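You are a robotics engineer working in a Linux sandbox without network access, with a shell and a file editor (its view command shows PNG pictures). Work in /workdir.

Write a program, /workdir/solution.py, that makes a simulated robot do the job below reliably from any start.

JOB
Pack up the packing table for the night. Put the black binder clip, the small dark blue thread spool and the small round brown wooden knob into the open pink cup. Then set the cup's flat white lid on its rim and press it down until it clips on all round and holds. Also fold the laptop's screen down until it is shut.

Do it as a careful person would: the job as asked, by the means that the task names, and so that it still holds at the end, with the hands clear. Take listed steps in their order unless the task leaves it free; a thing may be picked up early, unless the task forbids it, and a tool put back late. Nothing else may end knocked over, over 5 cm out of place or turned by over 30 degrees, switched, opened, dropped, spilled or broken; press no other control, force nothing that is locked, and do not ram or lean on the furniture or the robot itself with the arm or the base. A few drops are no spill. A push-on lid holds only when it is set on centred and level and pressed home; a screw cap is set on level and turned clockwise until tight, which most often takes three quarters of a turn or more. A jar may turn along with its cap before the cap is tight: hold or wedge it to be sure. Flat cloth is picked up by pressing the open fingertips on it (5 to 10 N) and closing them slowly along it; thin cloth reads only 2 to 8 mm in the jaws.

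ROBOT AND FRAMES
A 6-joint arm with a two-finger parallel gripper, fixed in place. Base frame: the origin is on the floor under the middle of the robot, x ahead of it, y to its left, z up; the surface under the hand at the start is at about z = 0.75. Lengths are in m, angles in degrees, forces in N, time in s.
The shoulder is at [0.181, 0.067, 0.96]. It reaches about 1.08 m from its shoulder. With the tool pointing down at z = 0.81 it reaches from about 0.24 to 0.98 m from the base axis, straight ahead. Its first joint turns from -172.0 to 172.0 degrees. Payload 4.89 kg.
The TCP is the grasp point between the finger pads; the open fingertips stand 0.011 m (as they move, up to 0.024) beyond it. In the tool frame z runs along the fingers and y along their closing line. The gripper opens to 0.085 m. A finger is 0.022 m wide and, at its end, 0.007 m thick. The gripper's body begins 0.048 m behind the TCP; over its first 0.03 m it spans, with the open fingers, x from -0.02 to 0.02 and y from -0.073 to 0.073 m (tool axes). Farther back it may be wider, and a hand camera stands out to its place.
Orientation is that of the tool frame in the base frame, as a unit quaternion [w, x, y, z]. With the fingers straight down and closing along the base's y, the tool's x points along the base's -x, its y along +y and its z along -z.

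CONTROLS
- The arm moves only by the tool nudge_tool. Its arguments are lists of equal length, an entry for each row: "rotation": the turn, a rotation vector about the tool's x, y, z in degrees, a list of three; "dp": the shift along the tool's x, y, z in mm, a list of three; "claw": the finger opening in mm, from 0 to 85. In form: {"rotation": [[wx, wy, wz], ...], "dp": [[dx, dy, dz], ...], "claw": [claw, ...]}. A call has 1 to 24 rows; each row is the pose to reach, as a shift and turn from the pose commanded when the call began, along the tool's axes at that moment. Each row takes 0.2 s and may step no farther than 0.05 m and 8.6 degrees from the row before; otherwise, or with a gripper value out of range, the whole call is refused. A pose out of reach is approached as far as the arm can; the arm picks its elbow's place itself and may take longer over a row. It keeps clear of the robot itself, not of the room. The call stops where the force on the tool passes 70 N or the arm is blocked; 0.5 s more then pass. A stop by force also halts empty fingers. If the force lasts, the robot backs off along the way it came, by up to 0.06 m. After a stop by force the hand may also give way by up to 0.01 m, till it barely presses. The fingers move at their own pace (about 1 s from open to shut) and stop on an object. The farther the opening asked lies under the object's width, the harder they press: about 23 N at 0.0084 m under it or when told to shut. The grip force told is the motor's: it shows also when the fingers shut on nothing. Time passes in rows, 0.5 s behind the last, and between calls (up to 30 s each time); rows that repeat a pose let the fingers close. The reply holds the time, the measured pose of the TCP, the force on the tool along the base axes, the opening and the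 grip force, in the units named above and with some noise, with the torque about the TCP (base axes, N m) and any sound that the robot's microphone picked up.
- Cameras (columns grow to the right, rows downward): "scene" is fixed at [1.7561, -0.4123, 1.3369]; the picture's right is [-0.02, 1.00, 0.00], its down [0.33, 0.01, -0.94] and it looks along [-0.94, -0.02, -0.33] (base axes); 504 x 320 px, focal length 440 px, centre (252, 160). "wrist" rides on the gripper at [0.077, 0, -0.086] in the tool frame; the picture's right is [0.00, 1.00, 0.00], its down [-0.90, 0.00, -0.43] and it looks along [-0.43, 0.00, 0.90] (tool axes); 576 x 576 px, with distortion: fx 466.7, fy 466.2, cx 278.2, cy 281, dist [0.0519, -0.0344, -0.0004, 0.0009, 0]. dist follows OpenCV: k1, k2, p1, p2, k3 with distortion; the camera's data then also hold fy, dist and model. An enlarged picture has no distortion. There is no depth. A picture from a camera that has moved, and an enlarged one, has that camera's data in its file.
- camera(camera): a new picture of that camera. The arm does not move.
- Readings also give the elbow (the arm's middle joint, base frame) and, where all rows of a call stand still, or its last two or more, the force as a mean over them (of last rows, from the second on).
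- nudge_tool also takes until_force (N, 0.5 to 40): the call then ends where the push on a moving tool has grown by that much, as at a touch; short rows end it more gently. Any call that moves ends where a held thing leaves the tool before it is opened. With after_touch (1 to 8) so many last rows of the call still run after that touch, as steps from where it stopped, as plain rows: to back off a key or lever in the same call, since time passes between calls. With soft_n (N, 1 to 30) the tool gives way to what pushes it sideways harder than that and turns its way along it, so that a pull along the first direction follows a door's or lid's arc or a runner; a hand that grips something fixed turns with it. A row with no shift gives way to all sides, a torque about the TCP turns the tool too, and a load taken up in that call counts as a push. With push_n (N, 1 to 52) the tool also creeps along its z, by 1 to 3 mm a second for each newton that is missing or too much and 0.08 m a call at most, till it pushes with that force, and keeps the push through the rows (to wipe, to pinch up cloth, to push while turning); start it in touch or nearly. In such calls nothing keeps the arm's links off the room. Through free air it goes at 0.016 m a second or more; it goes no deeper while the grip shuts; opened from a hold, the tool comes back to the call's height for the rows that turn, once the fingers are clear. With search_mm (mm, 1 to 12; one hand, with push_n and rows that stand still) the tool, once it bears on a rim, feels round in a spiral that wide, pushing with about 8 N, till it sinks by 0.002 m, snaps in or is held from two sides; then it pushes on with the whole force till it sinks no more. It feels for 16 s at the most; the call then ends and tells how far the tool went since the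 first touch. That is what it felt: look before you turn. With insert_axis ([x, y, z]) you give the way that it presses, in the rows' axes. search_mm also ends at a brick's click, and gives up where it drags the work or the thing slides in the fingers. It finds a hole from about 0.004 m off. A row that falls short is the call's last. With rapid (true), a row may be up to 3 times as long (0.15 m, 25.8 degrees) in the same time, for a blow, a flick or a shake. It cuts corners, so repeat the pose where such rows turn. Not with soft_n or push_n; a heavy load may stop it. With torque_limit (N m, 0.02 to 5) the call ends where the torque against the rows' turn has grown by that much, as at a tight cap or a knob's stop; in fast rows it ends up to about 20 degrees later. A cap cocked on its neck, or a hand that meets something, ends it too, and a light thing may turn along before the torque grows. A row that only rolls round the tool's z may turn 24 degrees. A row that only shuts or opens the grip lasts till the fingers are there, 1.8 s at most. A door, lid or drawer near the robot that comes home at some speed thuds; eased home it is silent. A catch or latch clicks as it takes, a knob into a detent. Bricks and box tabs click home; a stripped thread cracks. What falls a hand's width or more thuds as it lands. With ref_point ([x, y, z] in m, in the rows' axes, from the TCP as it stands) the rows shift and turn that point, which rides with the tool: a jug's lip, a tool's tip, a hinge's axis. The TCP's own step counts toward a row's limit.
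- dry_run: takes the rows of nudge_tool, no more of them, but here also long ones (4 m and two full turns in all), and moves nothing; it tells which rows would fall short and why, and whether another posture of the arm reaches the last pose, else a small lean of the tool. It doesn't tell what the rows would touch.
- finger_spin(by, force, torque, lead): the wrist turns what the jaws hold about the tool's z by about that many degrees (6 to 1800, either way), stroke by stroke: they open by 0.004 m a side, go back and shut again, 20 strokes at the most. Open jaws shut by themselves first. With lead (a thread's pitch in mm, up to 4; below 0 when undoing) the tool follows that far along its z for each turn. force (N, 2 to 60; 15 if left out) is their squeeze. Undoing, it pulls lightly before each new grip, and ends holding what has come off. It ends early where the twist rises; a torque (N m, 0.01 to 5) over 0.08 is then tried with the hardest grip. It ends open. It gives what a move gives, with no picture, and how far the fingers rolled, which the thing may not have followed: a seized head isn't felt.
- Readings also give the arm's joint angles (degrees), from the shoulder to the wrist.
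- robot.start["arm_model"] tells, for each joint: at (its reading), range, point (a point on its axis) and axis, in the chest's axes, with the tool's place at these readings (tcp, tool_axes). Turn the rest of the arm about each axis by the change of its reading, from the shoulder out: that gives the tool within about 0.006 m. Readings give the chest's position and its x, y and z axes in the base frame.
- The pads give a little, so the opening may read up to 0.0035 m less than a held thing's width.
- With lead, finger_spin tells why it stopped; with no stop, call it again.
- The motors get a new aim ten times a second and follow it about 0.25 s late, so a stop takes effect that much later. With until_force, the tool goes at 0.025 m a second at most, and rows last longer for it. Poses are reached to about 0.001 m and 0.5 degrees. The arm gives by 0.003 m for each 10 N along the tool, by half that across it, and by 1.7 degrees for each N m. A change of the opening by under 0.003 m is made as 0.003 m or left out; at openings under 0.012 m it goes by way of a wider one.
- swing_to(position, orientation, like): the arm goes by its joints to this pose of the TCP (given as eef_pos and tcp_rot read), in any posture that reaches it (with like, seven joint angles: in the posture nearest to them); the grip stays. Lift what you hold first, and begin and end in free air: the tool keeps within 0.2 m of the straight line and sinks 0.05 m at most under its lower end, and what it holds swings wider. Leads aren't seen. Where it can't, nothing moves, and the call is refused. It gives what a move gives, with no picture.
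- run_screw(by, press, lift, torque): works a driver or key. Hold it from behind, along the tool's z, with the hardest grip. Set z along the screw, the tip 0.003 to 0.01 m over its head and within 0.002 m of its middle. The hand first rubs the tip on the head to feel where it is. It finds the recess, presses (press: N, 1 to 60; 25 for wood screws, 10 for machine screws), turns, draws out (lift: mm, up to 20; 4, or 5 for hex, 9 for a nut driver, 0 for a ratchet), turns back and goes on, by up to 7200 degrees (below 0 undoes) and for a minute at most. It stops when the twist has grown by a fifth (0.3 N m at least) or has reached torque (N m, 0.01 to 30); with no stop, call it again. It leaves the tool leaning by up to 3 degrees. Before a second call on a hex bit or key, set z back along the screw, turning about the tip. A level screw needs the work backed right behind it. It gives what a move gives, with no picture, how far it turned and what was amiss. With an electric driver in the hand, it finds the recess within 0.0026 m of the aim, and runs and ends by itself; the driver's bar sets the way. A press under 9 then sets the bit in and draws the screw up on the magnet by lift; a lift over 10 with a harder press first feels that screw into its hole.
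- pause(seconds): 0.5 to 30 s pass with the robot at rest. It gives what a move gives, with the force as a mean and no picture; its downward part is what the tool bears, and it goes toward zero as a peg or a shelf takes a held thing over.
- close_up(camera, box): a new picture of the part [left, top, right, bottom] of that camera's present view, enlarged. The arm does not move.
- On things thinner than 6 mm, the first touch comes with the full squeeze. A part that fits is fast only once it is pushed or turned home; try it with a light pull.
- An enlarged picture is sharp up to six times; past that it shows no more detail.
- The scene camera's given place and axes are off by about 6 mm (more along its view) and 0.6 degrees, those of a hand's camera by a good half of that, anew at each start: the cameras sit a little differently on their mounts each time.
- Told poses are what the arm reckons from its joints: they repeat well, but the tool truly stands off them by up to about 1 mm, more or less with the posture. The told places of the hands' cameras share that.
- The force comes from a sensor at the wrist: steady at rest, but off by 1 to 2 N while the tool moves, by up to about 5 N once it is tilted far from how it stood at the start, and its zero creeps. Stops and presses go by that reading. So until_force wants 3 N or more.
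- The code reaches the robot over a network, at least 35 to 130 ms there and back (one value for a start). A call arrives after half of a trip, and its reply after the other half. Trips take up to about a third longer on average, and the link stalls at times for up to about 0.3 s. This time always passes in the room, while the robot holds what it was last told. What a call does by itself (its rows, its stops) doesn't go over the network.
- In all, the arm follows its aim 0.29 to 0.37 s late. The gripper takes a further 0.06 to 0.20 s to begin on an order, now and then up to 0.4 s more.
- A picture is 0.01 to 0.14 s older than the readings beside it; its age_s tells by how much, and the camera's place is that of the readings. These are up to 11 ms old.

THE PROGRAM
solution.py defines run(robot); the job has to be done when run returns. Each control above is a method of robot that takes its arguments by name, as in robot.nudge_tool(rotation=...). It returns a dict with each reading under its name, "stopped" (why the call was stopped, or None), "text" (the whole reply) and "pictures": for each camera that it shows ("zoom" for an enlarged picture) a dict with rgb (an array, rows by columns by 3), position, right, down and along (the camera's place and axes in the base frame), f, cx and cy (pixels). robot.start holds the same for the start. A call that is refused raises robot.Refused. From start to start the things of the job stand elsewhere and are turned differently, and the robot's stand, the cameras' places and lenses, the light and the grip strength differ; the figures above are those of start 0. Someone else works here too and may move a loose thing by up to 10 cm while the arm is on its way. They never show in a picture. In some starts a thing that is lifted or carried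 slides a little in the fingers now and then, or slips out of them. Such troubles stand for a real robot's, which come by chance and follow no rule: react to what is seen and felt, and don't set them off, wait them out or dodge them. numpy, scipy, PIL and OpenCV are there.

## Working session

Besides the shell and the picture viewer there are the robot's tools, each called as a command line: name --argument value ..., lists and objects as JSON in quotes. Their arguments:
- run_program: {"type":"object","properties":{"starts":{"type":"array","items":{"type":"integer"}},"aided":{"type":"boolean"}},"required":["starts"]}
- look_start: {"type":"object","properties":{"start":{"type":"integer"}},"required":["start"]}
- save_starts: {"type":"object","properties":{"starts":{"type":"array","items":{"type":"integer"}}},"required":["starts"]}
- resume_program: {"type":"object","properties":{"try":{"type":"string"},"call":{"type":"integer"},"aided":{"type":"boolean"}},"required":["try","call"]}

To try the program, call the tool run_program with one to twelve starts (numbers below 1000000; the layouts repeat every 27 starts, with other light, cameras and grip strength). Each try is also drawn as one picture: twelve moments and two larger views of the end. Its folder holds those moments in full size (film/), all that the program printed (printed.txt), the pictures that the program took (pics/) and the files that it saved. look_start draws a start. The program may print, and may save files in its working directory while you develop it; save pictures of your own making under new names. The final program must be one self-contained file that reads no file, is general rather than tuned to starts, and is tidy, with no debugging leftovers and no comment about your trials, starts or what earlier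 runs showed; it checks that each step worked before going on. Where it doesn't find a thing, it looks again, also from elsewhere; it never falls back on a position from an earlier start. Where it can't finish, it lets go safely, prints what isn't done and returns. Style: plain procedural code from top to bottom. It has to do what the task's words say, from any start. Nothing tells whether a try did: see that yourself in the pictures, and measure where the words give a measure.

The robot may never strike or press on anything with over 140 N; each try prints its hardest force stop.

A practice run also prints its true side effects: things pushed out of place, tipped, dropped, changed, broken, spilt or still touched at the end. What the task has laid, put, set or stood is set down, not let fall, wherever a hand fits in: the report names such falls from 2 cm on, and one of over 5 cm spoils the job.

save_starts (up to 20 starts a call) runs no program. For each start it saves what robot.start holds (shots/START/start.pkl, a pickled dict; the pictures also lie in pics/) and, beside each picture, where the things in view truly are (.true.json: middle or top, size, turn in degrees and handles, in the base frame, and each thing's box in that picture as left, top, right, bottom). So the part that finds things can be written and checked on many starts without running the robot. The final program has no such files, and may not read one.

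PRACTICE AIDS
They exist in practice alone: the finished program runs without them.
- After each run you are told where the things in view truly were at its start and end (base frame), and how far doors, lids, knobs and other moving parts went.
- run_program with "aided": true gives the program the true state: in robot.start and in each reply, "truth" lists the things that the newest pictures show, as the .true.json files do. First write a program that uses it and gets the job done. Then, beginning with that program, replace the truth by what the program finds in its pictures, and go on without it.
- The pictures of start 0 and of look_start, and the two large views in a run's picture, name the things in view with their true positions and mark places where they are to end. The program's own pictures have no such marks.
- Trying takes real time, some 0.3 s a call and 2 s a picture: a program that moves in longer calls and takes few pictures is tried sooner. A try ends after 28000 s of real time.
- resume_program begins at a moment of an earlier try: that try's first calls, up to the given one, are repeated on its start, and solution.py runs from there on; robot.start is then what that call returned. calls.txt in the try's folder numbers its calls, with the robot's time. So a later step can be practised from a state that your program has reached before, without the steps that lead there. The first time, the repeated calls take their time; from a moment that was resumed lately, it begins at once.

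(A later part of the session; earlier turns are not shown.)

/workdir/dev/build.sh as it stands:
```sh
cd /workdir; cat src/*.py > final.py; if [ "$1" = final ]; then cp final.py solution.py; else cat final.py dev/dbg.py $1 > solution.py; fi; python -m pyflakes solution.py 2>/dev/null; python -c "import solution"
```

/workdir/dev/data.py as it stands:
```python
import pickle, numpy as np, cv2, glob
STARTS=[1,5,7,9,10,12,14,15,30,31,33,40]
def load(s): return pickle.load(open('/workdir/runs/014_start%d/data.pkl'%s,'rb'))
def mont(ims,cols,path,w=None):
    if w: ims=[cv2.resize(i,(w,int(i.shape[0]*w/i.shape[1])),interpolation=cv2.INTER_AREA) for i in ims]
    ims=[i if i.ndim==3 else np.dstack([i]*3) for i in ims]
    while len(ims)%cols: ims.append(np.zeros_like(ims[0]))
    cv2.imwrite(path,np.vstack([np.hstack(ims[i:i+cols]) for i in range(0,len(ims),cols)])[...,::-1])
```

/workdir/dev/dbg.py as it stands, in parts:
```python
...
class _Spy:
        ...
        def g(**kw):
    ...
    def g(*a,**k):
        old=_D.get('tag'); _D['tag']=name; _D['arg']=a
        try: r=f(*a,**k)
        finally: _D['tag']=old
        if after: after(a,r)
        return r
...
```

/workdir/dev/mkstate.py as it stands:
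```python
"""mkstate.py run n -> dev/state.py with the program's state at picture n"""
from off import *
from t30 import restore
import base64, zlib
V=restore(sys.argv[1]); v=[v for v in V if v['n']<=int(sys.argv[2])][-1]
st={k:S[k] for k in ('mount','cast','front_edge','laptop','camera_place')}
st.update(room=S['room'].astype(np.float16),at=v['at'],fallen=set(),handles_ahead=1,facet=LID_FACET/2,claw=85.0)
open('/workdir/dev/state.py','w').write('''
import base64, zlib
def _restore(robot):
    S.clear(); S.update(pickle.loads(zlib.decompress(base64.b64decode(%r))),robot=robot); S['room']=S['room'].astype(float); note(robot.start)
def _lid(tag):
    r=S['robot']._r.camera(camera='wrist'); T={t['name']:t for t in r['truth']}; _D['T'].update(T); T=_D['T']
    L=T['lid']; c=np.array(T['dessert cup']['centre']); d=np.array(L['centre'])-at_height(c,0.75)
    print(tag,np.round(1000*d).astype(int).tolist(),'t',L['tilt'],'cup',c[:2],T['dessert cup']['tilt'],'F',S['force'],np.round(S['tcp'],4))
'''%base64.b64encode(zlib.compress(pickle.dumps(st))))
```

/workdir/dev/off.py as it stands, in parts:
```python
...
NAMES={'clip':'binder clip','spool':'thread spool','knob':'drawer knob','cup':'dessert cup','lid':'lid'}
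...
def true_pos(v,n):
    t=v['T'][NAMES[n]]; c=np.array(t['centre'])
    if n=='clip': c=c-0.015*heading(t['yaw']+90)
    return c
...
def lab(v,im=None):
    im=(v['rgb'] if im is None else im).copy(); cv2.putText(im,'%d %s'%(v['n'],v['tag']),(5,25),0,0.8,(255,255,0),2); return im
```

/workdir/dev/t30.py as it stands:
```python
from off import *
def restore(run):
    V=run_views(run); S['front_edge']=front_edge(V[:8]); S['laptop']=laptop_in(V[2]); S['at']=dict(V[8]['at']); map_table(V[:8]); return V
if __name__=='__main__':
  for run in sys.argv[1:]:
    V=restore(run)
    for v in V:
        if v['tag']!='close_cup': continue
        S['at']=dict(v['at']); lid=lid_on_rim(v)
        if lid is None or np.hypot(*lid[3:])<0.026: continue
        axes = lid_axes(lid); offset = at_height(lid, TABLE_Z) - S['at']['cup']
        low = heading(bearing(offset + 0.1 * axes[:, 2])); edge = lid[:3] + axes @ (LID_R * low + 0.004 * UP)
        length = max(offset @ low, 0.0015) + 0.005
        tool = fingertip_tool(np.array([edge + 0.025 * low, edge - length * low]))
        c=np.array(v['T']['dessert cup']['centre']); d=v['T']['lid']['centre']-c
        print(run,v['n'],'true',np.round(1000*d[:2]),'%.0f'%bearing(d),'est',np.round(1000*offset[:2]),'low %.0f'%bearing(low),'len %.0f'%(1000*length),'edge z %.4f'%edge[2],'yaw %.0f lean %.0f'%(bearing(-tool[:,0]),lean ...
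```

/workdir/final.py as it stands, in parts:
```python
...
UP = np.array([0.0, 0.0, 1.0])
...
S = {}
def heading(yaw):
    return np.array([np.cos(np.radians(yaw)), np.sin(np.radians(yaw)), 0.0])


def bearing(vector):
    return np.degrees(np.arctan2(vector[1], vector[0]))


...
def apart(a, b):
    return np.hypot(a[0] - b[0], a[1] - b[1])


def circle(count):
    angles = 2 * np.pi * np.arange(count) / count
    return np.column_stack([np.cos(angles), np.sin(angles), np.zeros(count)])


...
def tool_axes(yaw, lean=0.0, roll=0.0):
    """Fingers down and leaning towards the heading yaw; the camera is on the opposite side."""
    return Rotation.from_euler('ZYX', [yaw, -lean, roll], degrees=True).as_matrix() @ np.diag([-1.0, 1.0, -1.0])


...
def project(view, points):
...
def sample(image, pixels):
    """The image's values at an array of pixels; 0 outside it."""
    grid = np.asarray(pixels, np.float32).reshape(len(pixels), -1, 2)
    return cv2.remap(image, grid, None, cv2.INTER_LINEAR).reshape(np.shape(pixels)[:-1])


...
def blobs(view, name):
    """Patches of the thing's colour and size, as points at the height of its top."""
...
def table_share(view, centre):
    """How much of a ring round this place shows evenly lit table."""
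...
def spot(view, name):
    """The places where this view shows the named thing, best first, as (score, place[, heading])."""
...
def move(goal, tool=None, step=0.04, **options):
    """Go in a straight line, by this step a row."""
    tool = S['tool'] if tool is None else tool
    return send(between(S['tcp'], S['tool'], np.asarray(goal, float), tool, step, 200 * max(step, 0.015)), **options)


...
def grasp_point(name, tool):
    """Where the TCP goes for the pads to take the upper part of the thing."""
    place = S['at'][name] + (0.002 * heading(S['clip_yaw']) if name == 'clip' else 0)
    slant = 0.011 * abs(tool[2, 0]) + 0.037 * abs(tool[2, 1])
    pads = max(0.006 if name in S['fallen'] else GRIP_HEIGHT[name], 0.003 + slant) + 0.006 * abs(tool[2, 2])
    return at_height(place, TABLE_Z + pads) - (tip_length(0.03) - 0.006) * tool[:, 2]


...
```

run_program --starts '[27,28,30,31,32,34,37,38]' --aided true

```text
start 27: the program ran to its end; ended at 266 s after 146 calls; force stops 0; side effects: none; picture: runs/031_start27/film.png
truly, at the start (base frame, m): binder clip middle [0.376, -0.229, 0.758], turned -110.0 degrees; dessert cup middle [0.513, -0.846, 0.785], turned 92.0 degrees; thread spool middle [0.485, -0.159, 0.765], turned 65.0 degrees; drawer knob middle [0.52, -0.728, 0.762], turned 84.0 degrees; laptop lid middle [0.557, -0.437, 0.853], turned to 128.0 degrees (shut 0.0, open 135.0); swing tag middle [0.65, -0.14, 0.75], turned -85.0 degrees; swing tag middle [0.65, -0.078, 0.75], turned -91.0 degrees; swing tag middle [0.65, -0.016, 0.75], turned -92.0 degrees; tag punch lever middle [0.879, -0.07, 0.886], turned to -0.0 degrees (shut 0.0, open 48.0); snap stud middle [0.663, 0.093, 0.755], turned 180.0 degrees; snap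 stud middle [0.697, 0.093, 0.755], turned 180.0 degrees; stud dish middle [0.68, 0.11, 0.756], turned 180.0 degrees; snap stud middle [0.663, 0.127, 0.755], turned 180.0 degrees
truly, at the end (base frame, m): dessert cup middle [0.515, -0.85, 0.785], turned 92.0 degrees; laptop lid middle [0.727, -0.399, 0.768], turned to -0.0 degrees (shut 0.0, open 135.0); laptop middle [0.725, -0.4, 0.757], turned 103.0 degrees; tag punch lever middle [0.879, -0.07, 0.886], turned to -0.0 degrees (shut 0.0, open 48.0); swing tag middle [0.65, -0.14, 0.75], turned -85.0 degrees; tag punch middle [0.885, -0.07, 0.779], turned -90.0 degrees; swing tag middle [0.65, -0.078, 0.75], turned -91.0 degrees; paper cup middle [0.86, -0.73, 0.798], turned 180.0 degrees; swing tag middle [0.65, -0.016, 0.75], turned -92.0 degrees; crumpled tissue middle [0.672, -0.735, 0.77], turned -160.0 degrees
truly, parts that move: laptop lid turns from 0 (shut) to 135 (open) degrees: 128 at the start, -0 to 128 on the way, -0 at the end; tag punch lever turns from 0 (shut) to 48 (open) degrees: -0 at the start, -0 to -0 on the way, -0 at the end
found clip:14 spool:1 knob:1 cup:1 lid:2 True
  31 pick clip True [-20, 20, -1] w 0.0321
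  39 release_in_cup clip True [-62, 20, 0] w 0.0408
  50 pick spool True [-15, 0, 0] w 0.0264
  58 release_in_cup spool True [-62, 18, 0] w 0.0345
  69 pick knob True [-60, 0, 0] w 0.0267
  76 release_in_cup knob True [-62, 20, 0] w 0.0345
lid None
  94 pick_lid True [-56, 8, 0] w 0.0849
lid [ 0.9 -0.4 67.  -0.  -0.1]
  ! 117 press_lid  ['heard: snap'] [0.5165, -0.8524, 0.849] w 0.0
pressed -0.0058 13
  118 press_lid True [-62, 18, 0] w 0.0
lid [-0.  -0.2 65.7 -0.1 -0.1]
  139 swing_screen True [-78, 0, -11] w 0.0447
The table is packed up.
t 265.9 cpu 18 calls 146 pics 23

start 28: the program ran to its end; ended at 260 s after 145 calls; force stops 0; side effects: none; picture: runs/031_start28/film.png
truly, at the start (base frame, m): binder clip middle [0.504, -0.077, 0.758], turned -174.0 degrees; dessert cup middle [0.532, -0.802, 0.785], turned 97.0 degrees; thread spool middle [0.476, -0.469, 0.765], turned -106.0 degrees; drawer knob middle [0.324, -0.892, 0.762], turned 29.0 degrees; laptop lid middle [0.557, -0.487, 0.853], turned to 128.0 degrees (shut 0.0, open 135.0)
truly, at the end (base frame, m): dessert cup middle [0.533, -0.801, 0.785], turned 95.0 degrees; laptop lid middle [0.728, -0.45, 0.768], turned to -0.0 degrees (shut 0.0, open 135.0); laptop middle [0.726, -0.451, 0.757], turned 103.0 degrees; tag punch lever middle [0.879, -0.12, 0.886], turned to -0.0 degrees (shut 0.0, open 48.0); swing tag middle [0.65, -0.19, 0.75], turned -85.0 degrees; tag punch middle [0.885, -0.12, 0.779], turned -90.0 degrees; swing tag middle [0.65, -0.128, 0.75], turned -91.0 degrees; paper cup middle [0.86, -0.78, 0.798], turned -180.0 degrees; swing tag middle [0.65, -0.066, 0.75], turned -92.0 degrees; crumpled tissue middle [0.672, -0.785, 0.77], turned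 -160.0 degrees
truly, parts that move: laptop lid turns from 0 (shut) to 135 (open) degrees: 128 at the start, -0 to 128 on the way, -0 at the end; snap press ram slides from 0 (shut) to 60 (open) mm: -0 at the start, -0 to -0 on the way, -0 at the end; tag punch lever turns from 0 (shut) to 48 (open) degrees: -0 at the start, -0 to -0 on the way, -0 at the end; badge die tray slides from 0 (shut) to 80 (open) mm: 0 at the start, 0 to 0 on the way, 0 at the end; badge press ram slides from 0 (shut) to 60 (open) mm: -0 at the start, -0 to -0 on the way, -0 at the end
found clip:16 spool:2 knob:2 cup:1 lid:1 True
  31 pick clip True [-84, 11, 0] w 0.0319
  39 release_in_cup clip True [-59, 12, 0] w 0.0399
  50 pick spool True [-15, 30, 0] w 0.0269
  57 release_in_cup spool True [-59, 12, 0] w 0.0349
  68 pick knob True [-75, 10, 0] w 0.0273
  75 release_in_cup knob True [-60, 12, 0] w 0.0357
lid None
  93 pick_lid True [-56, 8, 0] w 0.0853
lid [ 0.3  0.3 64.8  0.4  0.1]
  ! 116 press_lid  ['heard: snap'] [0.5372, -0.806, 0.8481] w 0.0
pressed -0.0061 14
  117 press_lid True [-59, 10, 0] w 0.0
lid [ 0.3  0.  63.5  0.4  0.1]
  138 swing_screen True [-78, 0, -12] w 0.0447
The table is packed up.
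t 259.6 cpu 18 calls 145 pics 23

start 30: the program ran to its end; ended at 239 s after 146 calls; force stops 0; side effects: none; picture: runs/031_start30/film.png
truly, at the start (base frame, m): binder clip middle [0.334, -0.012, 0.758], turned 109.0 degrees; dessert cup middle [0.554, -0.788, 0.785], turned 178.0 degrees; thread spool middle [0.451, -0.464, 0.765], turned -95.0 degrees; laptop lid middle [0.557, -0.437, 0.853], turned to 128.0 degrees (shut 0.0, open 135.0); swing tag middle [0.65, -0.14, 0.75], turned -85.0 degrees; laptop middle [0.73, -0.4, 0.757], turned 102.0 degrees; swing tag middle [0.65, -0.078, 0.75], turned -91.0 degrees; tag punch lever middle [0.879, -0.07, 0.886], turned to -0.0 degrees (shut 0.0, open 48.0); swing tag middle [0.65, -0.016, 0.75], turned -92.0 degrees
truly, at the end (base frame, m): binder clip middle [0.334, -0.012, 0.758], turned 109.0 degrees; dessert cup middle [0.554, -0.788, 0.785], turned 178.0 degrees; laptop lid middle [0.718, -0.401, 0.768], turned to -0.0 degrees (shut 0.0, open 135.0); laptop middle [0.717, -0.402, 0.757], turned 103.0 degrees; tag punch lever middle [0.879, -0.07, 0.886], turned to -0.0 degrees (shut 0.0, open 48.0); swing tag middle [0.65, -0.14, 0.75], turned -85.0 degrees; tag punch middle [0.885, -0.07, 0.779], turned -90.0 degrees; swing tag middle [0.65, -0.078, 0.75], turned -91.0 degrees; paper cup middle [0.86, -0.73, 0.798], turned 180.0 degrees; swing tag middle [0.65, -0.016, 0.75], turned -92.0 degrees; crumpled tissue middle [0.672, -0.735, 0.77], turned -160.0 degrees
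truly, parts that move: laptop lid turns from 0 (shut) to 135 (open) degrees: 128 at the start, -0 to 128 on the way, -0 at the end; tag punch lever turns from 0 (shut) to 48 (open) degrees: -0 at the start, -0 to -0 on the way, -0 at the end; snap press lever turns from 0 (shut) to 55 (open) degrees: -0 at the start, -0 to -0 on the way, -0 at the end; snap press ram slides from 0 (shut) to 60 (open) mm: -0 at the start, -0 to -0 on the way, -0 at the end
found clip:15 spool:1 knob:2 cup:2 lid:1 True
  31 pick clip False [20, 10, 0] w 0.0584
  38 pick clip False [16, 10, 0] w 0.0584
  45 pick clip False [16, 10, 0] w 0.0584
  52 pick clip False [16, 10, 0] w 0.0584
  59 pick clip False [16, 10, 0] w 0.0584
  66 pick clip False [16, 10, 0] w 0.0584
  73 pick clip False [16, 10, 0] w 0.0584
  80 pick clip False [16, 10, 0] w 0.0584
  91 pick spool True [-30, 20, 0] w 0.0252
  98 release_in_cup spool True [-58, 12, 0] w 0.0332
  109 pick knob True [-75, 10, 0] w 0.0272
  ! 114 release_in_cup stopped in row 15: the force on the tool  [0.546, -0.7767, 0.8165] w 0.0272
  117 release_in_cup knob True [-58, 12, 0] w 0.0356
  139 swing_screen True [-79, 1, -11] w 0.0448
Not done: clip in the cup, lid on
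t 238.9 cpu 21 calls 146 pics 24

start 31: the program ran to its end; ended at 318 s after 187 calls; force stops 0; side effects: none; picture: runs/031_start31/film.png
truly, at the start (base frame, m): binder clip middle [0.484, -0.171, 0.758], turned 46.0 degrees; dessert cup middle [0.557, -0.838, 0.785], turned 92.0 degrees; thread spool middle [0.367, -0.462, 0.765], turned -61.0 degrees; drawer knob middle [0.538, -0.715, 0.762], turned -150.0 degrees; laptop lid middle [0.557, -0.487, 0.853], turned to 128.0 degrees (shut 0.0, open 135.0)
truly, at the end (base frame, m): dessert cup middle [0.558, -0.839, 0.785], turned 92.0 degrees; laptop lid middle [0.72, -0.449, 0.768], turned to -0.0 degrees (shut 0.0, open 135.0); laptop middle [0.718, -0.449, 0.757], turned 103.0 degrees; tag punch lever middle [0.879, -0.12, 0.886], turned to -0.0 degrees (shut 0.0, open 48.0); swing tag middle [0.65, -0.19, 0.75], turned -85.0 degrees; tag punch middle [0.885, -0.12, 0.779], turned -90.0 degrees; swing tag middle [0.65, -0.128, 0.75], turned -91.0 degrees; paper cup middle [0.86, -0.78, 0.798], turned -180.0 degrees; swing tag middle [0.65, -0.066, 0.75], turned -92.0 degrees; crumpled tissue middle [0.672, -0.785, 0.77], turned -160.0 degrees
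truly, parts that move: laptop lid turns from 0 (shut) to 135 (open) degrees: 128 at the start, -0 to 128 on the way, -0 at the end; snap press lever turns from 0 (shut) to 55 (open) degrees: -0 at the start, -0 to -0 on the way, -0 at the end; tag punch lever turns from 0 (shut) to 48 (open) degrees: -0 at the start, -0 to -0 on the way, -0 at the end; snap press ram slides from 0 (shut) to 60 (open) mm: -0 at the start, -0 to -0 on the way, -0 at the end
found clip:15 spool:1 knob:2 cup:3 lid:2 True
  31 pick clip True [-44, 20, 0] w 0.032
  ! 32 carry_to_cup stopped in row 11: the held thing left t  [0.3828, -0.357, 0.8289] w 0.0
  36 search clip True [-48, 0, 0] w 0.0848
  43 pick clip True [-64, 20, 0] w 0.032
  ! 44 carry_to_cup stopped in row 4: the held thing left th  [0.3732, -0.3558, 0.8151] w 0.0
  48 search clip True [-49, 0, 0] w 0.0852
  55 pick clip True [-64, 20, 0] w 0.032
  ! 56 carry_to_cup stopped in row 23: the held thing left t  [0.4183, -0.6345, 0.8214] w 0.0
  60 search clip True [-61, 0, 0] w 0.0852
  67 pick clip True [-52, 20, 0] w 0.032
  74 release_in_cup clip True [-45, 24, 0] w 0.0408
  85 pick spool True [-60, 0, 0] w 0.0268
  92 release_in_cup spool True [-44, 24, 0] w 0.0352
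  103 pick knob True [45, 10, 0] w 0.0268
  ! 108 release_in_cup stopped in row 12: the force on the tool  [0.5468, -0.8283, 0.8254] w 0.0268
  114 release_in_cup knob True [-44, 24, 0] w 0.0352
lid None
  132 pick_lid True [-56, 8, 0] w 0.0848
lid [ 0.9 -0.7 64.7 -0.1  0.2]
  ! 158 press_lid  ['heard: snap'] [0.5597, -0.8408, 0.8481] w 0.0
pressed -0.0068 22
  159 press_lid True [-60, 19, 0] w 0.0
lid [-0.4  0.3 63.2 -0.1  0.2]
  180 swing_screen True [-78, 0, -11] w 0.0448
The table is packed up.
t 317.9 cpu 26 calls 187 pics 29

start 32: the program ran to its end; ended at 243 s after 144 calls; force stops 0; side effects: none; picture: runs/031_start32/film.png
truly, at the start (base frame, m): binder clip middle [0.586, -0.116, 0.758], turned 108.0 degrees; dessert cup middle [0.462, -0.759, 0.785], turned 164.0 degrees; thread spool middle [0.436, -0.421, 0.765], turned 84.0 degrees; drawer knob middle [0.352, -0.624, 0.762], turned 171.0 degrees; laptop lid middle [0.607, -0.387, 0.853], turned to 128.0 degrees (shut 0.0, open 135.0); tape packet middle [0.01, -0.8, 0.947], turned 172.0 degrees; vest box middle [0.01, -0.798, 0.897], turned -179.0 degrees
truly, at the end (base frame, m): dessert cup middle [0.462, -0.759, 0.785], turned 164.0 degrees; drawer knob middle [0.352, -0.624, 0.762], turned 171.0 degrees; laptop lid middle [0.781, -0.351, 0.768], turned to -0.0 degrees (shut 0.0, open 135.0); laptop middle [0.779, -0.351, 0.757], turned 102.0 degrees; tag punch lever middle [0.929, -0.02, 0.886], turned to -0.0 degrees (shut 0.0, open 48.0); swing tag middle [0.7, -0.09, 0.75], turned -85.0 degrees; tag punch middle [0.935, -0.02, 0.779], turned -90.0 degrees; swing tag middle [0.7, -0.028, 0.75], turned -91.0 degrees; paper cup middle [0.91, -0.68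, 0.798], turned -180.0 degrees; crumpled tissue middle [0.722, -0.685, 0.77], turned -160.0 degrees
truly, parts that move: laptop lid turns from 0 (shut) to 135 (open) degrees: 128 at the start, -0 to 128 on the way, -0 at the end; tag punch lever turns from 0 (shut) to 48 (open) degrees: -0 at the start, -0 to -0 on the way, -0 at the end; snap press lever turns from 0 (shut) to 55 (open) degrees: -0 at the start, -0 to -0 on the way, -0 at the end
found clip:17 spool:1 knob:1 cup:1 lid:1 True
  31 pick clip True [20, 0, 0] w 0.0319
  39 release_in_cup clip True [-62, 0, 0] w 0.0396
  50 pick spool True [-45, 0, 0] w 0.0268
  ! 55 release_in_cup stopped in row 16: the force on the tool  [0.4678, -0.7693, 0.809] w 0.0268
  58 release_in_cup spool True [-62, 0, 0] w 0.0343
  71 search knob True [-115, 0, 0] w 0.0851
  80 search knob True [-115, 0, 0] w 0.0851
  89 search knob True [-115, 0, 0] w 0.0851
  98 search knob True [-115, 0, 0] w 0.0851
  107 search knob True [-115, 0, 0] w 0.0851
  116 search knob True [-115, 0, 0] w 0.0851
  137 swing_screen True [-78, 0, -12] w 0.0449
Not done: knob in the cup, lid on
t 243.1 cpu 23 calls 144 pics 34

start 34: the program ran to its end; ended at 233 s after 129 calls; force stops 0; side effects: none; picture: runs/031_start34/film.png
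truly, at the start (base frame, m): binder clip middle [0.362, 0.127, 0.758], turned 42.0 degrees; dessert cup middle [0.407, -0.767, 0.785], turned 25.0 degrees; thread spool middle [0.451, -0.231, 0.765], turned 141.0 degrees; drawer knob middle [0.342, -0.622, 0.762], turned -78.0 degrees; laptop lid middle [0.557, -0.387, 0.853], turned to 128.0 degrees (shut 0.0, open 135.0); tape packet middle [-0.04, -0.8, 0.947], turned 172.0 degrees; vest box middle [-0.04, -0.798, 0.897], turned -179.0 degrees
truly, at the end (base frame, m): dessert cup middle [0.407, -0.767, 0.785], turned 25.0 degrees; thread spool middle [0.488, -0.284, 0.765], turned 145.0 degrees; laptop lid middle [0.719, -0.351, 0.768], turned to -0.0 degrees (shut 0.0, open 135.0); laptop middle [0.717, -0.351, 0.757], turned 103.0 degrees; tag punch lever middle [0.879, -0.02, 0.886], turned to -0.0 degrees (shut 0.0, open 48.0); swing tag middle [0.65, -0.09, 0.75], turned -85.0 degrees; tag punch middle [0.885, -0.02, 0.779], turned -90.0 degrees; swing tag middle [0.65, -0.028, 0.75], turned -91.0 degrees; paper cup middle [0.86, -0.68, 0.798], turned -180.0 degrees; swing tag middle [0.65, 0.034, 0.75], turned -92.0 degrees; crumpled tissue middle [0.672, -0.685, 0.77], turned -160.0 degrees
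truly, parts that move: laptop lid turns from 0 (shut) to 135 (open) degrees: 128 at the start, -0 to 128 on the way, -0 at the end; snap press lever turns from 0 (shut) to 55 (open) degrees: -0 at the start, -0 to -0 on the way, -0 at the end; badge die tray slides from 0 (shut) to 80 (open) mm: 0 at the start, 0 to 0 on the way, 0 at the end; tag punch lever turns from 0 (shut) to 48 (open) degrees: -0 at the start, -0 to -0 on the way, -0 at the end; snap press ram slides from 0 (shut) to 60 (open) mm: -0 at the start, -0 to -0 on the way, -0 at the end
found clip:17 spool:2 knob:3 cup:2 lid:3 True
  32 pick clip True [-48, 0, 0] w 0.0318
  41 release_in_cup clip True [-65, 0, 0] w 0.0395
  53 pick spool False [-30, 30, 0] w 0.0581
  59 search spool True [-31, 0, 0] w 0.0847
  68 search spool True [-34, 0, 0] w 0.0847
  74 search spool True [-34, 0, 0] w 0.0847
  83 search spool True [-34, 0, 0] w 0.0847
  93 pick knob True [-15, 0, 0] w 0.0262
  100 release_in_cup knob True [-66, 0, 0] w 0.0347
  122 swing_screen True [-78, 0, -10] w 0.0448
Not done: spool in the cup, lid on
t 232.9 cpu 19 calls 129 pics 27

start 37: the program ran to its end; ended at 417 s after 247 calls; force stops 0; side effects: none; picture: runs/031_start37/film.png
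truly, at the start (base frame, m): binder clip middle [0.47, -0.113, 0.758], turned -150.0 degrees; dessert cup middle [0.585, -0.743, 0.785], turned -174.0 degrees; thread spool middle [0.532, -0.256, 0.765], turned -20.0 degrees; drawer knob middle [0.41, -0.725, 0.762], turned 57.0 degrees; laptop lid middle [0.607, -0.387, 0.853], turned to 128.0 degrees (shut 0.0, open 135.0); lid middle [0.47, -0.63, 0.755], turned 180.0 degrees
truly, at the end (base frame, m): dessert cup middle [0.585, -0.743, 0.785], turned -174.0 degrees; laptop lid middle [0.777, -0.349, 0.768], turned to -0.0 degrees (shut 0.0, open 135.0); laptop middle [0.775, -0.349, 0.757], turned 102.0 degrees; tag punch lever middle [0.929, -0.02, 0.886], turned to -0.0 degrees (shut 0.0, open 48.0); swing tag middle [0.7, -0.09, 0.75], turned -85.0 degrees; tag punch middle [0.935, -0.02, 0.779], turned -90.0 degrees; swing tag middle [0.7, -0.028, 0.75], turned -91.0 degrees; paper cup middle [0.91, -0.68, 0.798], turned -180.0 degrees; swing tag middle [0.7, 0.034, 0.75], turned -92.0 degrees; crumpled tissue middle [0.722, -0.685, 0.77], turned -160.0 degrees
truly, parts that move: laptop lid turns from 0 (shut) to 135 (open) degrees: 128 at the start, -0 to 128 on the way, -0 at the end; snap press lever turns from 0 (shut) to 55 (open) degrees: -0 at the start, -0 to -0 on the way, -0 at the end; badge press lever turns from 0 (shut) to 55 (open) degrees: -0 at the start, -0 to -0 on the way, -0 at the end; tag punch lever turns from 0 (shut) to 48 (open) degrees: -0 at the start, -0 to -0 on the way, -0 at the end; snap press ram slides from 0 (shut) to 60 (open) mm: -0 at the start, -0 to -0 on the way, -0 at the end
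found clip:12 spool:5 knob:4 cup:4 lid:4 True
  31 pick clip True [-60, 10, 0] w 0.0321
  39 release_in_cup clip True [-55, 10, 0] w 0.0408
  54 pick spool False [-30, 40, 0] w 0.0576
  ! 60 pick stopped in row 1: the held thing left th  [0.5115, -0.2444, 0.7821] w 0.0
  62 pick spool False [-30, 40, 0] w 0.0585
  68 search spool True [-28, 0, 0] w 0.0852
  78 pick spool True [0, 40, 0] w 0.0255
  ! 79 carry_to_cup stopped in row 8: the held thing left th  [0.4844, -0.3535, 0.8182] w 0.0
  83 search spool True [-40, 0, 0] w 0.0852
  90 pick spool True [-30, 20, 0] w 0.0249
  98 release_in_cup spool True [-55, 10, 0] w 0.0333
  109 pick knob True [-60, 0, 0] w 0.0264
  116 release_in_cup knob True [-55, 8, 0] w 0.0348
lid None
  129 search lid True [-57, 0, 0] w 0.0852
  135 search lid True [-57, 0, 0] w 0.0852
  141 search lid True [-57, 0, 0] w 0.0852
  ! 152 pick_lid stopped in row 3: the held thing left th  [0.454, -0.6056, 0.786] w 0.0747
  155 pick_lid False [-56, 8, 0] w 0.0852
  161 search lid True [-57, 0, 0] w 0.0852
  172 pick_lid True [-56, 8, 0] w 0.0852
  ! 174 seat_lid stopped in row 5: the held thing left th  [0.5666, -0.712, 0.8482] w 0.0753
lid None
  222 search lid False [-90, 0, 0] w 0.0852
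  240 swing_screen True [-77, -1, -12] w 0.0447
Not done: lid on
t 417.2 cpu 34 calls 247 pics 52

start 38: the program ran to its end; ended at 350 s after 198 calls; force stops 0; side effects: none; picture: runs/031_start38/film.png
truly, at the start (base frame, m): binder clip middle [0.423, -0.044, 0.758], turned -11.0 degrees; dessert cup middle [0.528, -0.682, 0.785], turned -178.0 degrees; thread spool middle [0.509, -0.111, 0.765], turned -80.0 degrees; drawer knob middle [0.313, -0.658, 0.762], turned 22.0 degrees; laptop lid middle [0.557, -0.387, 0.853], turned to 128.0 degrees (shut 0.0, open 135.0)
truly, at the end (base frame, m): dessert cup middle [0.529, -0.68, 0.785], turned -173.0 degrees; laptop lid middle [0.729, -0.351, 0.768], turned to -0.0 degrees (shut 0.0, open 135.0); laptop middle [0.727, -0.351, 0.757], turned 103.0 degrees; tag punch lever middle [0.879, -0.02, 0.886], turned to -0.0 degrees (shut 0.0, open 48.0); swing tag middle [0.65, -0.09, 0.75], turned -85.0 degrees; tag punch middle [0.885, -0.02, 0.779], turned -90.0 degrees; swing tag middle [0.65, -0.028, 0.75], turned -91.0 degrees; swing tag middle [0.65, 0.034, 0.75], turned -92.0 degrees
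truly, parts that move: laptop lid turns from 0 (shut) to 135 (open) degrees: 128 at the start, -0 to 128 on the way, -0 at the end; snap press lever turns from 0 (shut) to 55 (open) degrees: -0 at the start, -0 to -0 on the way, -0 at the end; snap press ram slides from 0 (shut) to 60 (open) mm: -0 at the start, -0 to -0 on the way, -0 at the end; tag punch lever turns from 0 (shut) to 48 (open) degrees: -0 at the start, -0 to -0 on the way, -0 at the end
found clip:15 spool:1 knob:1 cup:2 lid:1 True
  31 pick clip True [-88, 0, 0] w 0.0348
  ! 37 release_in_cup stopped in row 11: the force on the tool  [0.5223, -0.6749, 0.8311] w 0.0332
  ! 41 release_in_cup stopped in row 11: the force on the tool  [0.5183, -0.6693, 0.8328] w 0.0332
  47 release_in_cup clip True [-56, 0, 0] w 0.042
  90 search clip False [-90, 0, 0] w 0.0852
  97 pick spool True [-15, 0, 0] w 0.0252
  ! 103 release_in_cup stopped in row 16: the force on the tool  [0.5357, -0.69, 0.8091] w 0.0252
  106 release_in_cup spool True [-55, 0, 0] w 0.0332
  117 pick knob True [-75, 0, 0] w 0.0275
  ! 122 release_in_cup stopped in row 9: the force on the tool   [0.52, -0.6682, 0.84] w 0.0275
  ! 126 release_in_cup stopped in row 15: the force on the tool  [0.5351, -0.6901, 0.8179] w 0.0275
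  129 release_in_cup knob True [-55, 0, 0] w 0.036
lid None
  147 pick_lid True [-56, 8, 0] w 0.0852
lid [ 1.  -0.9 63.8  0.4 -0.1]
  ! 169 press_lid  ['heard: snap'] [0.529, -0.6809, 0.8467] w 0.0
pressed -0.0059 13
  170 press_lid True [-55, 0, 0] w 0.0
lid [ 0.1  0.3 62.6  0.5 -0.1]
  191 swing_screen True [-78, 0, -12] w 0.0449
The table is packed up.
t 349.8 cpu 27 calls 198 pics 36
```

```bash
cd /workdir/dev && cat > t33.py <<'EOF'
"""t33.py run:n:name ... full views with sightings"""
from off import *
from t30 import restore
ims=[]
for spec in sys.argv[1:]:
    run,ns,name=spec.split(':'); V=restore(run)
    for v in V:
        if str(v['n']) not in ns.split(','): continue
        S['at']=dict(v['at']); im=v['rgb'].copy(); tp=true_pos(v,name)
        ss=spot(v,name); print(run,v['n'],v['tag'],'tcp',np.round(v['p'],3).tolist(),'true',np.round(tp,3).tolist(),v['T'][NAMES[name]]['yaw'],v['T'][NAMES[name]].get('tilt'),'at',v['at'].get(name) is not None and np.round(v['at'][name],3).tolist(),[(round(s[0],2),np.round(1000*(s[1]-tp)[:2]).tolist(),*s[2:]) for s in ss],'blobs',[np.round(1000*(b.mean(0)-tp)[:2]).tolist() for b in (blobs(v,name) if name!='lid' else [])][:6])
        cv2.circle(im,tuple(int(x) for x in project(v,tp)),40,(255,255,0),1)
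        for s in ss: cv2.circle(im,tuple(int(x) for x in project(v,s[1])),3,(0,255,0),-1)
        ims.append(lab(v,im))
mont(ims,4,'/tmp/m.png',400)
EOF
for r in 30 32 34; do grep camera ../runs/031_start$r/calls.txt | cut -d' ' -f1 | tr '\n' ' '; echo; done; sed -n 24,40p ../runs/031_start30/calls.txt
```

```text
3 6 9 12 15 18 21 24 27 34 41 48 55 62 69 76 84 87 94 102 105 112 121 124 
3 6 9 12 15 18 21 24 27 35 43 46 53 62 65 68 71 74 77 80 83 86 89 92 95 98 101 104 107 110 113 116 119 122 
3 6 9 12 15 18 21 24 28 37 45 48 56 59 62 65 68 71 74 77 80 83 86 89 96 104 107 
24 36.7 s camera
25 46.2 s nudge_tool
26 47.1 s nudge_tool
27 47.2 s camera
28 49.2 s nudge_tool
29 50.1 s nudge_tool
30 51.0 s nudge_tool
31 52.0 s nudge_tool
32 54.4 s nudge_tool
33 55.3 s nudge_tool
34 55.4 s camera
35 56.8 s nudge_tool
36 57.7 s nudge_tool
37 58.6 s nudge_tool
38 59.7 s nudge_tool
39 62.0 s nudge_tool
40 62.9 s nudge_tool
```

```bash
cd /workdir/dev && python t33.py 031_start30:27,34:clip 031_start32:68,71:knob 031_start34:48,56,59,62,65,68:spool
```

```text
031_start30 27 close_look tcp [0.328, -0.014, 0.888] true [0.348, -0.007, 0.758] 109.0 0 at [0.348, -0.007, 0.75] [(np.float32(1.13), [1.0, 1.0], 200), (np.float32(0.43), [306.0, 86.0], 268), (np.float32(0.33), [289.0, 144.0], 100)] blobs [[-3.0, -1.0], [293.0, 151.0], [303.0, 81.0]]
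031_start30 34 close_look tcp [0.327, -0.015, 0.888] true [0.348, -0.007, 0.758] 109.0 0 at [0.349, -0.006, 0.75] [(np.float32(1.09), [-3.0, -2.0], 196), (np.float32(0.35), [287.0, 83.0], 0), (np.float32(0.34), [292.0, 145.0], 88)] blobs [[-3.0, -1.0], [293.0, 152.0], [289.0, 76.0]]
031_start32 68 search tcp [0.326, -0.569, 1.06] true [0.352, -0.624, 0.762] 171.0 0 at False [] blobs [[-2.0, 4.0], [-213.0, 54.0]]
031_start32 71 search tcp [0.326, -0.569, 1.06] true [0.352, -0.624, 0.762] 171.0 0 at False [(np.float64(0.94), [-0.0, 1.0])] blobs [[-48.0, -221.0], [-166.0, 51.0], [-0.0, 4.0]]
031_start34 48 close_look tcp [0.399, -0.2, 0.881] true [0.451, -0.231, 0.765] 141.0 0 at [0.452, -0.232, 0.75] [(np.float64(0.77), [2.0, -1.0])] blobs [[-12.0, 7.0]]
031_start34 56 close_look tcp [0.397, -0.2, 0.88] true [0.488, -0.284, 0.765] 145.0 0 at [0.453, -0.232, 0.75] [] blobs []
031_start34 59 search tcp [0.401, -0.2, 1.059] true [0.488, -0.284, 0.765] 145.0 0 at False [(np.float64(0.96), [2.0, -0.0])] blobs [[1.0, 0.0]]
031_start34 62 close_look tcp [0.411, -0.263, 0.867] true [0.488, -0.284, 0.765] 145.0 0 at [0.49, -0.284, 0.75] [(np.float64(0.5), [-21.0, 6.0])] blobs [[-31.0, 9.0]]
031_start34 65 close_look tcp [0.403, -0.278, 0.879] true [0.488, -0.284, 0.765] 145.0 0 at [0.467, -0.278, 0.75] [] blobs []
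031_start34 68 search tcp [0.417, -0.244, 1.06] true [0.488, -0.284, 0.765] 145.0 0 at False [(np.float64(0.92), [1.0, -1.0])] blobs [[1.0, -0.0]]
```

View /tmp/m.png

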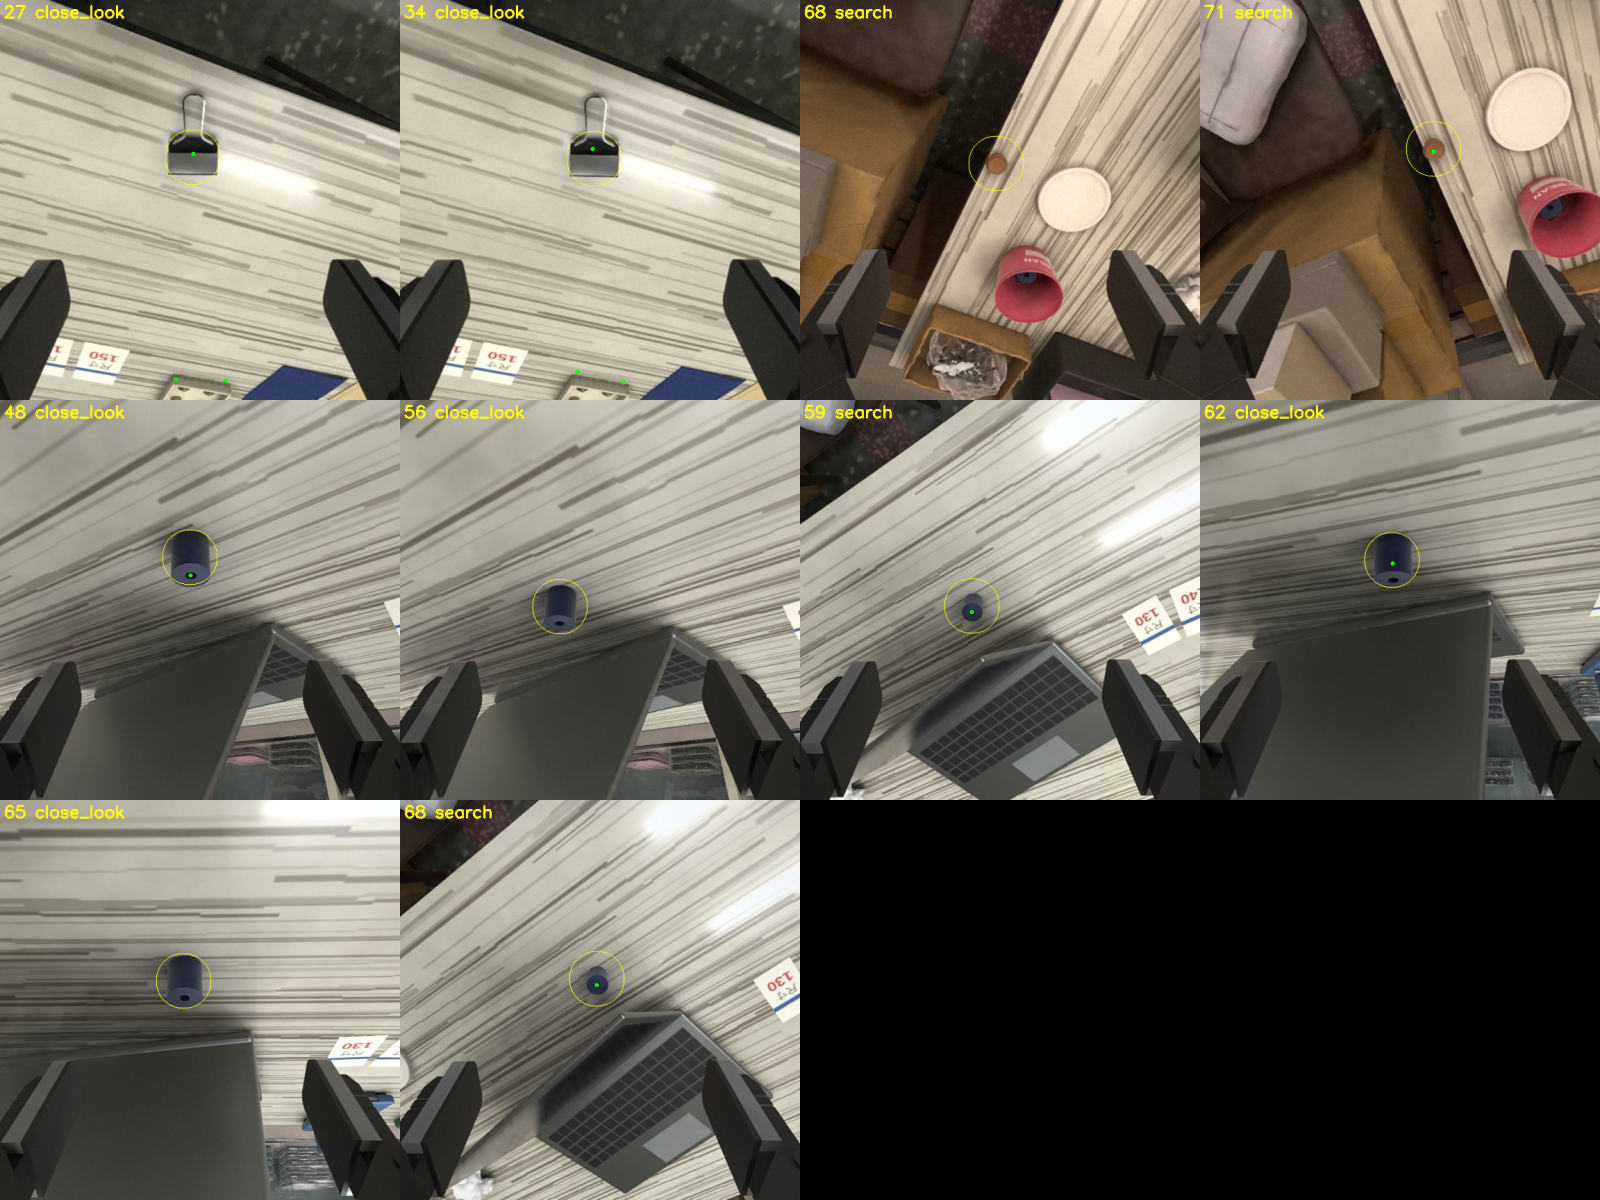

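```bash
cd /workdir/dev && cat > t34.py <<'EOF'
from off import *
from t30 import restore
ims=[]
def show(v,tp,r=60):
    c=project(v,tp); g=lambda a,lo,hi: cv2.cvtColor(np.clip((cv2.getRectSubPix(a.astype(np.float32),(2*r,2*r),tuple(map(float,c)))-lo)/(hi-lo)*255,0,255).astype(np.uint8),cv2.COLOR_GRAY2RGB)
    row=[(255*(cv2.getRectSubPix(v['rgb'],(2*r,2*r),tuple(map(float,c)))/255.)**0.6).astype(np.uint8),g(v['bright'],-2.5,0.3),g(v['red'],-0.4,0.4),g(v['yellow'],-0.4,0.4)]
    return [cv2.resize(a,(200,200)) for a in row]
V=restore('031_start34'); print('cast',S['cast'])
for v in V:
    if v['n'] in (48,56,62,65):
        tp=true_pos(v,'spool'); ims+=show(v,tp)
        for nm,p in (('top',tp+0.015*UP+0.008*circle(12)),('wall',[tp+0.0135*heading(bearing(v['eye']-tp)+a)+z*UP for a in(-40,0,40) for z in (-0.008,0,0.008)])):
            px=project(v,p); print(v['n'],nm,*['%s %.2f'%(k,np.median(sample(v[k],px))) for k in ('bright','red','yellow')],np.median(v['rgb'][px[:,1].astype(int),px[:,0].astype(int)],0))
V=restore('031_start32'); print('front',S['front_edge'])
for v in V:
    if v['n'] in (65,68,71,74):
        tp=true_pos(v,'knob'); ims+=show(v,tp); S['at']=dict(v['at'])
        for b in blobs(v,'knob'):
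            m=b.mean(0)
            if apart(m,tp)<0.03:
                inside = project(v, np.vstack([m + r * circle(12) for r in (0.004, 0.008, 0.012)]))
                print(v['n'],'share',table_share(v,m),m,[np.median(sample(v[k],inside)) for k in ('bright','red','yellow')])
        px=project(v,tp+0.012*UP+0.007*circle(12)); print(v['n'],*['%s %.2f'%(k,np.median(sample(v[k],px))) for k in ('bright','red','yellow')],spot(v,'knob'))
mont(ims,8,'/tmp/m.png',200)
EOF
python t34.py; cat > x_step.py <<'EOF'
def _run(robot):
    _restore(robot); print(S['tcp'])
    for lean in (20,10,0,-10):
      for yaw in (20,):
        tool=tool_axes(yaw,lean); S['clip_yaw']=200; p=grasp_point('clip',tool)
        rows=[(p-d*tool[:,2],tool) for d in (0.11,0.07,0.03,0)]; tcp,t0=S['tcp'],S['tool']
        r=robot._r.dry_run(rotation=[Rotation.from_matrix(t0.T @ axes).as_rotvec(degrees=True).tolist() for _, axes in rows],dp=[(1000 * t0.T @ (point - tcp)).tolist() for point, _ in rows],claw=[58.]*4)
        print(lean,yaw,list(r.keys()),r['text'][-600:])
    tool=tool_axes(20,10); p=grasp_point('clip',tool); S['claw']=58
    print(move(p, tool, 0.005, until_force=4)); print(S['text'])
EOF
python mkstate.py 031_start30 27; cd ..; sh dev/build.sh "dev/state.py dev/x_step.py"
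```

```text
cast [ 0.03  0.02 -0.05]
48 top bright -0.69 red -0.07 yellow -0.26 [73.5 78.  95.5]
48 wall bright -1.30 red -0.05 yellow -0.21 [39. 39. 49.]
56 top bright -0.86 red -0.06 yellow -0.22 [67.5 71.  83.5]
56 wall bright -1.26 red -0.06 yellow -0.25 [43. 45. 55.]
62 top bright -0.75 red -0.05 yellow -0.20 [65.5 67.  78. ]
62 wall bright -1.20 red -0.07 yellow -0.27 [38. 41. 50.]
65 top bright -0.95 red -0.06 yellow -0.24 [62.  65.5 79.5]
65 wall bright -1.18 red -0.07 yellow -0.26 [47. 50. 61.]
front 0.3450000000000002
65 share 0.5833333333333334 [ 0.35 -0.62  0.77] [np.float32(-0.6218319), np.float32(0.26480347), np.float32(0.23350626)]
65 bright -0.58 red 0.26 yellow 0.24 []
68 share 0.5833333333333334 [ 0.35 -0.62  0.77] [np.float32(-0.5614873), np.float32(0.26540157), np.float32(0.23552755)]
68 bright -0.51 red 0.26 yellow 0.24 []
71 share 0.5833333333333334 [ 0.35 -0.62  0.77] [np.float32(-0.5641515), np.float32(0.26173514), np.float32(0.23548025)]
71 bright -0.51 red 0.26 yellow 0.24 [(np.float64(0.9390535463763358), array([ 0.35, -0.62,  0.77]))]
74 share 0.5833333333333334 [ 0.35 -0.62  0.77] [np.float32(-0.66655105), np.float32(0.26747572), np.float32(0.24361932)]
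74 bright -0.64 red 0.27 yellow 0.24 []
```

View /tmp/m.png

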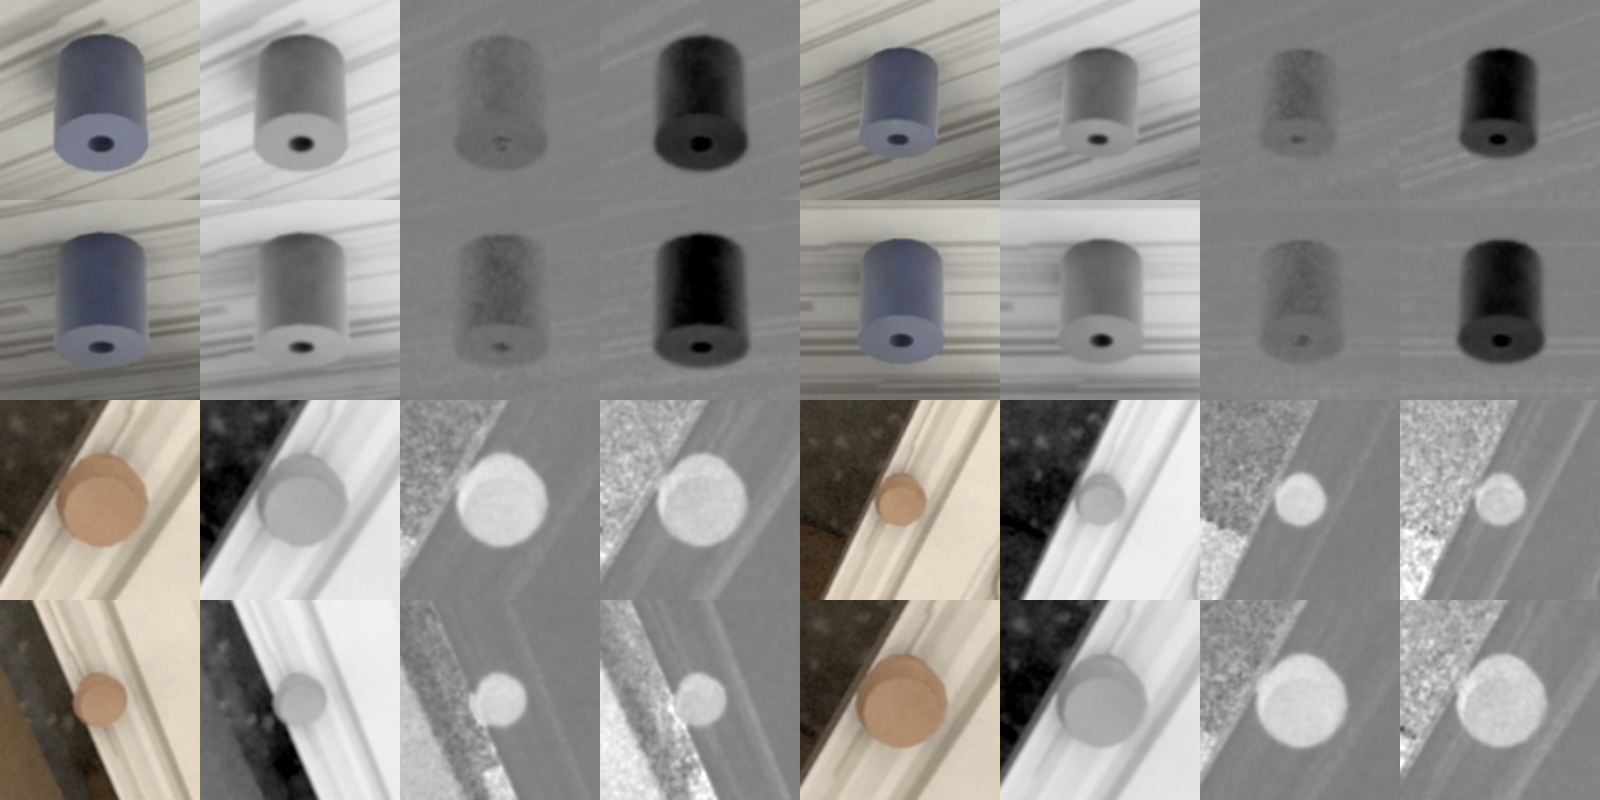

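resume_program --try "031_start30" --call 28 --aided true

```text
start 30: the program ran to its end; ended at 51 s after 5 calls; force stops 0; side effects: none; picture: runs/032_start30/film.png
truly, at the start (base frame, m): binder clip middle [0.334, -0.012, 0.758], turned 109.0 degrees; dessert cup middle [0.554, -0.788, 0.785], turned 178.0 degrees; thread spool middle [0.451, -0.464, 0.765], turned -95.0 degrees; laptop lid middle [0.557, -0.437, 0.853], turned to 128.0 degrees (shut 0.0, open 135.0); swing tag middle [0.65, -0.14, 0.75], turned -85.0 degrees; laptop middle [0.73, -0.4, 0.757], turned 102.0 degrees; swing tag middle [0.65, -0.078, 0.75], turned -91.0 degrees; tag punch lever middle [0.879, -0.07, 0.886], turned to -0.0 degrees (shut 0.0, open 48.0); swing tag middle [0.65, -0.016, 0.75], turned -92.0 degrees
truly, at the end (base frame, m): binder clip middle [0.334, -0.012, 0.758], turned 109.0 degrees; dessert cup middle [0.554, -0.788, 0.785], turned 178.0 degrees; thread spool middle [0.451, -0.464, 0.765], turned -95.0 degrees; laptop lid middle [0.557, -0.437, 0.853], turned to 128.0 degrees (shut 0.0, open 135.0); swing tag middle [0.65, -0.016, 0.75], turned -92.0 degrees; swing tag middle [0.65, -0.078, 0.75], turned -91.0 degrees; swing tag middle [0.65, -0.14, 0.75], turned -85.0 degrees; cuff tab middle [0.639, 0.227, 0.752], its own corners [[0.579, 0.276, 0.751], [0.579, 0.188, 0.751], [0.698, 0.179, 0.751], [0.698, 0.268, 0.751]], 100% lying open
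truly, parts that move: laptop lid turns from 0 (shut) to 135 (open) degrees: 128 at the start, 128 to 128 on the way, 128 at the end; tag punch lever turns from 0 (shut) to 48 (open) degrees: -0 at the start, -0 to -0 on the way, -0 at the end; snap press lever turns from 0 (shut) to 55 (open) degrees: -0 at the start, -0 to -0 on the way, -0 at the end
[ 0.3329 -0.012   0.8526]
20 20 ['stopped', 'text', 'would fall short', 'truth', 'pictures'] would fall short: row 1, 2, 3, 4 (row 1: the arm would meet the robot's body; short by 0.042 m and 10.0 degrees; another posture of the arm reaches the last pose)
10 20 ['stopped', 'text', 'would fall short', 'truth', 'pictures'] would fall short: row 2, 3, 4 (row 2: the arm would meet the robot's body; short by 0.006 m and 0.0 degrees; another posture of the arm reaches the last pose)
0 20 ['stopped', 'text', 'every row is in reach', 'truth', 'pictures'] every row is in reach
-10 20 ['stopped', 'text', 'every row is in reach', 'truth', 'pictures'] every row is in reach
None
time: 50.4
eef_pos: [0.3329, -0.012, 0.8526]
tcp_rot: [0.086, -0.174, 0.981, 0.015]
force: [0.6, -0.1, 0.8]
ft_torque: [0.0, 0.09, 0.0]
width: 0.0584
finger_force: 0.2
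joint angles: [-41.3, -30.0, 0.0, 158.8, 133.7, 81.2, -61.0]
elbow: [-0.0951, 0.1452, 1.3281]
out of reach, approached as far as the arm can: row 1 (row 1: the arm would meet the robot's body; short by 0.005 m and 0.0 degrees)
joints allow a turn about the tool's z of: [230.0, -110.0]
chest position: [0.0, -0.0001, 0.9601]
chest axes: [[1.0, 0.0, 0.0], [0.0, 1.0, 0.0], [0.0, 0.0, 1.0]]
t 50.4 cpu 0 calls 1 pics 0
```

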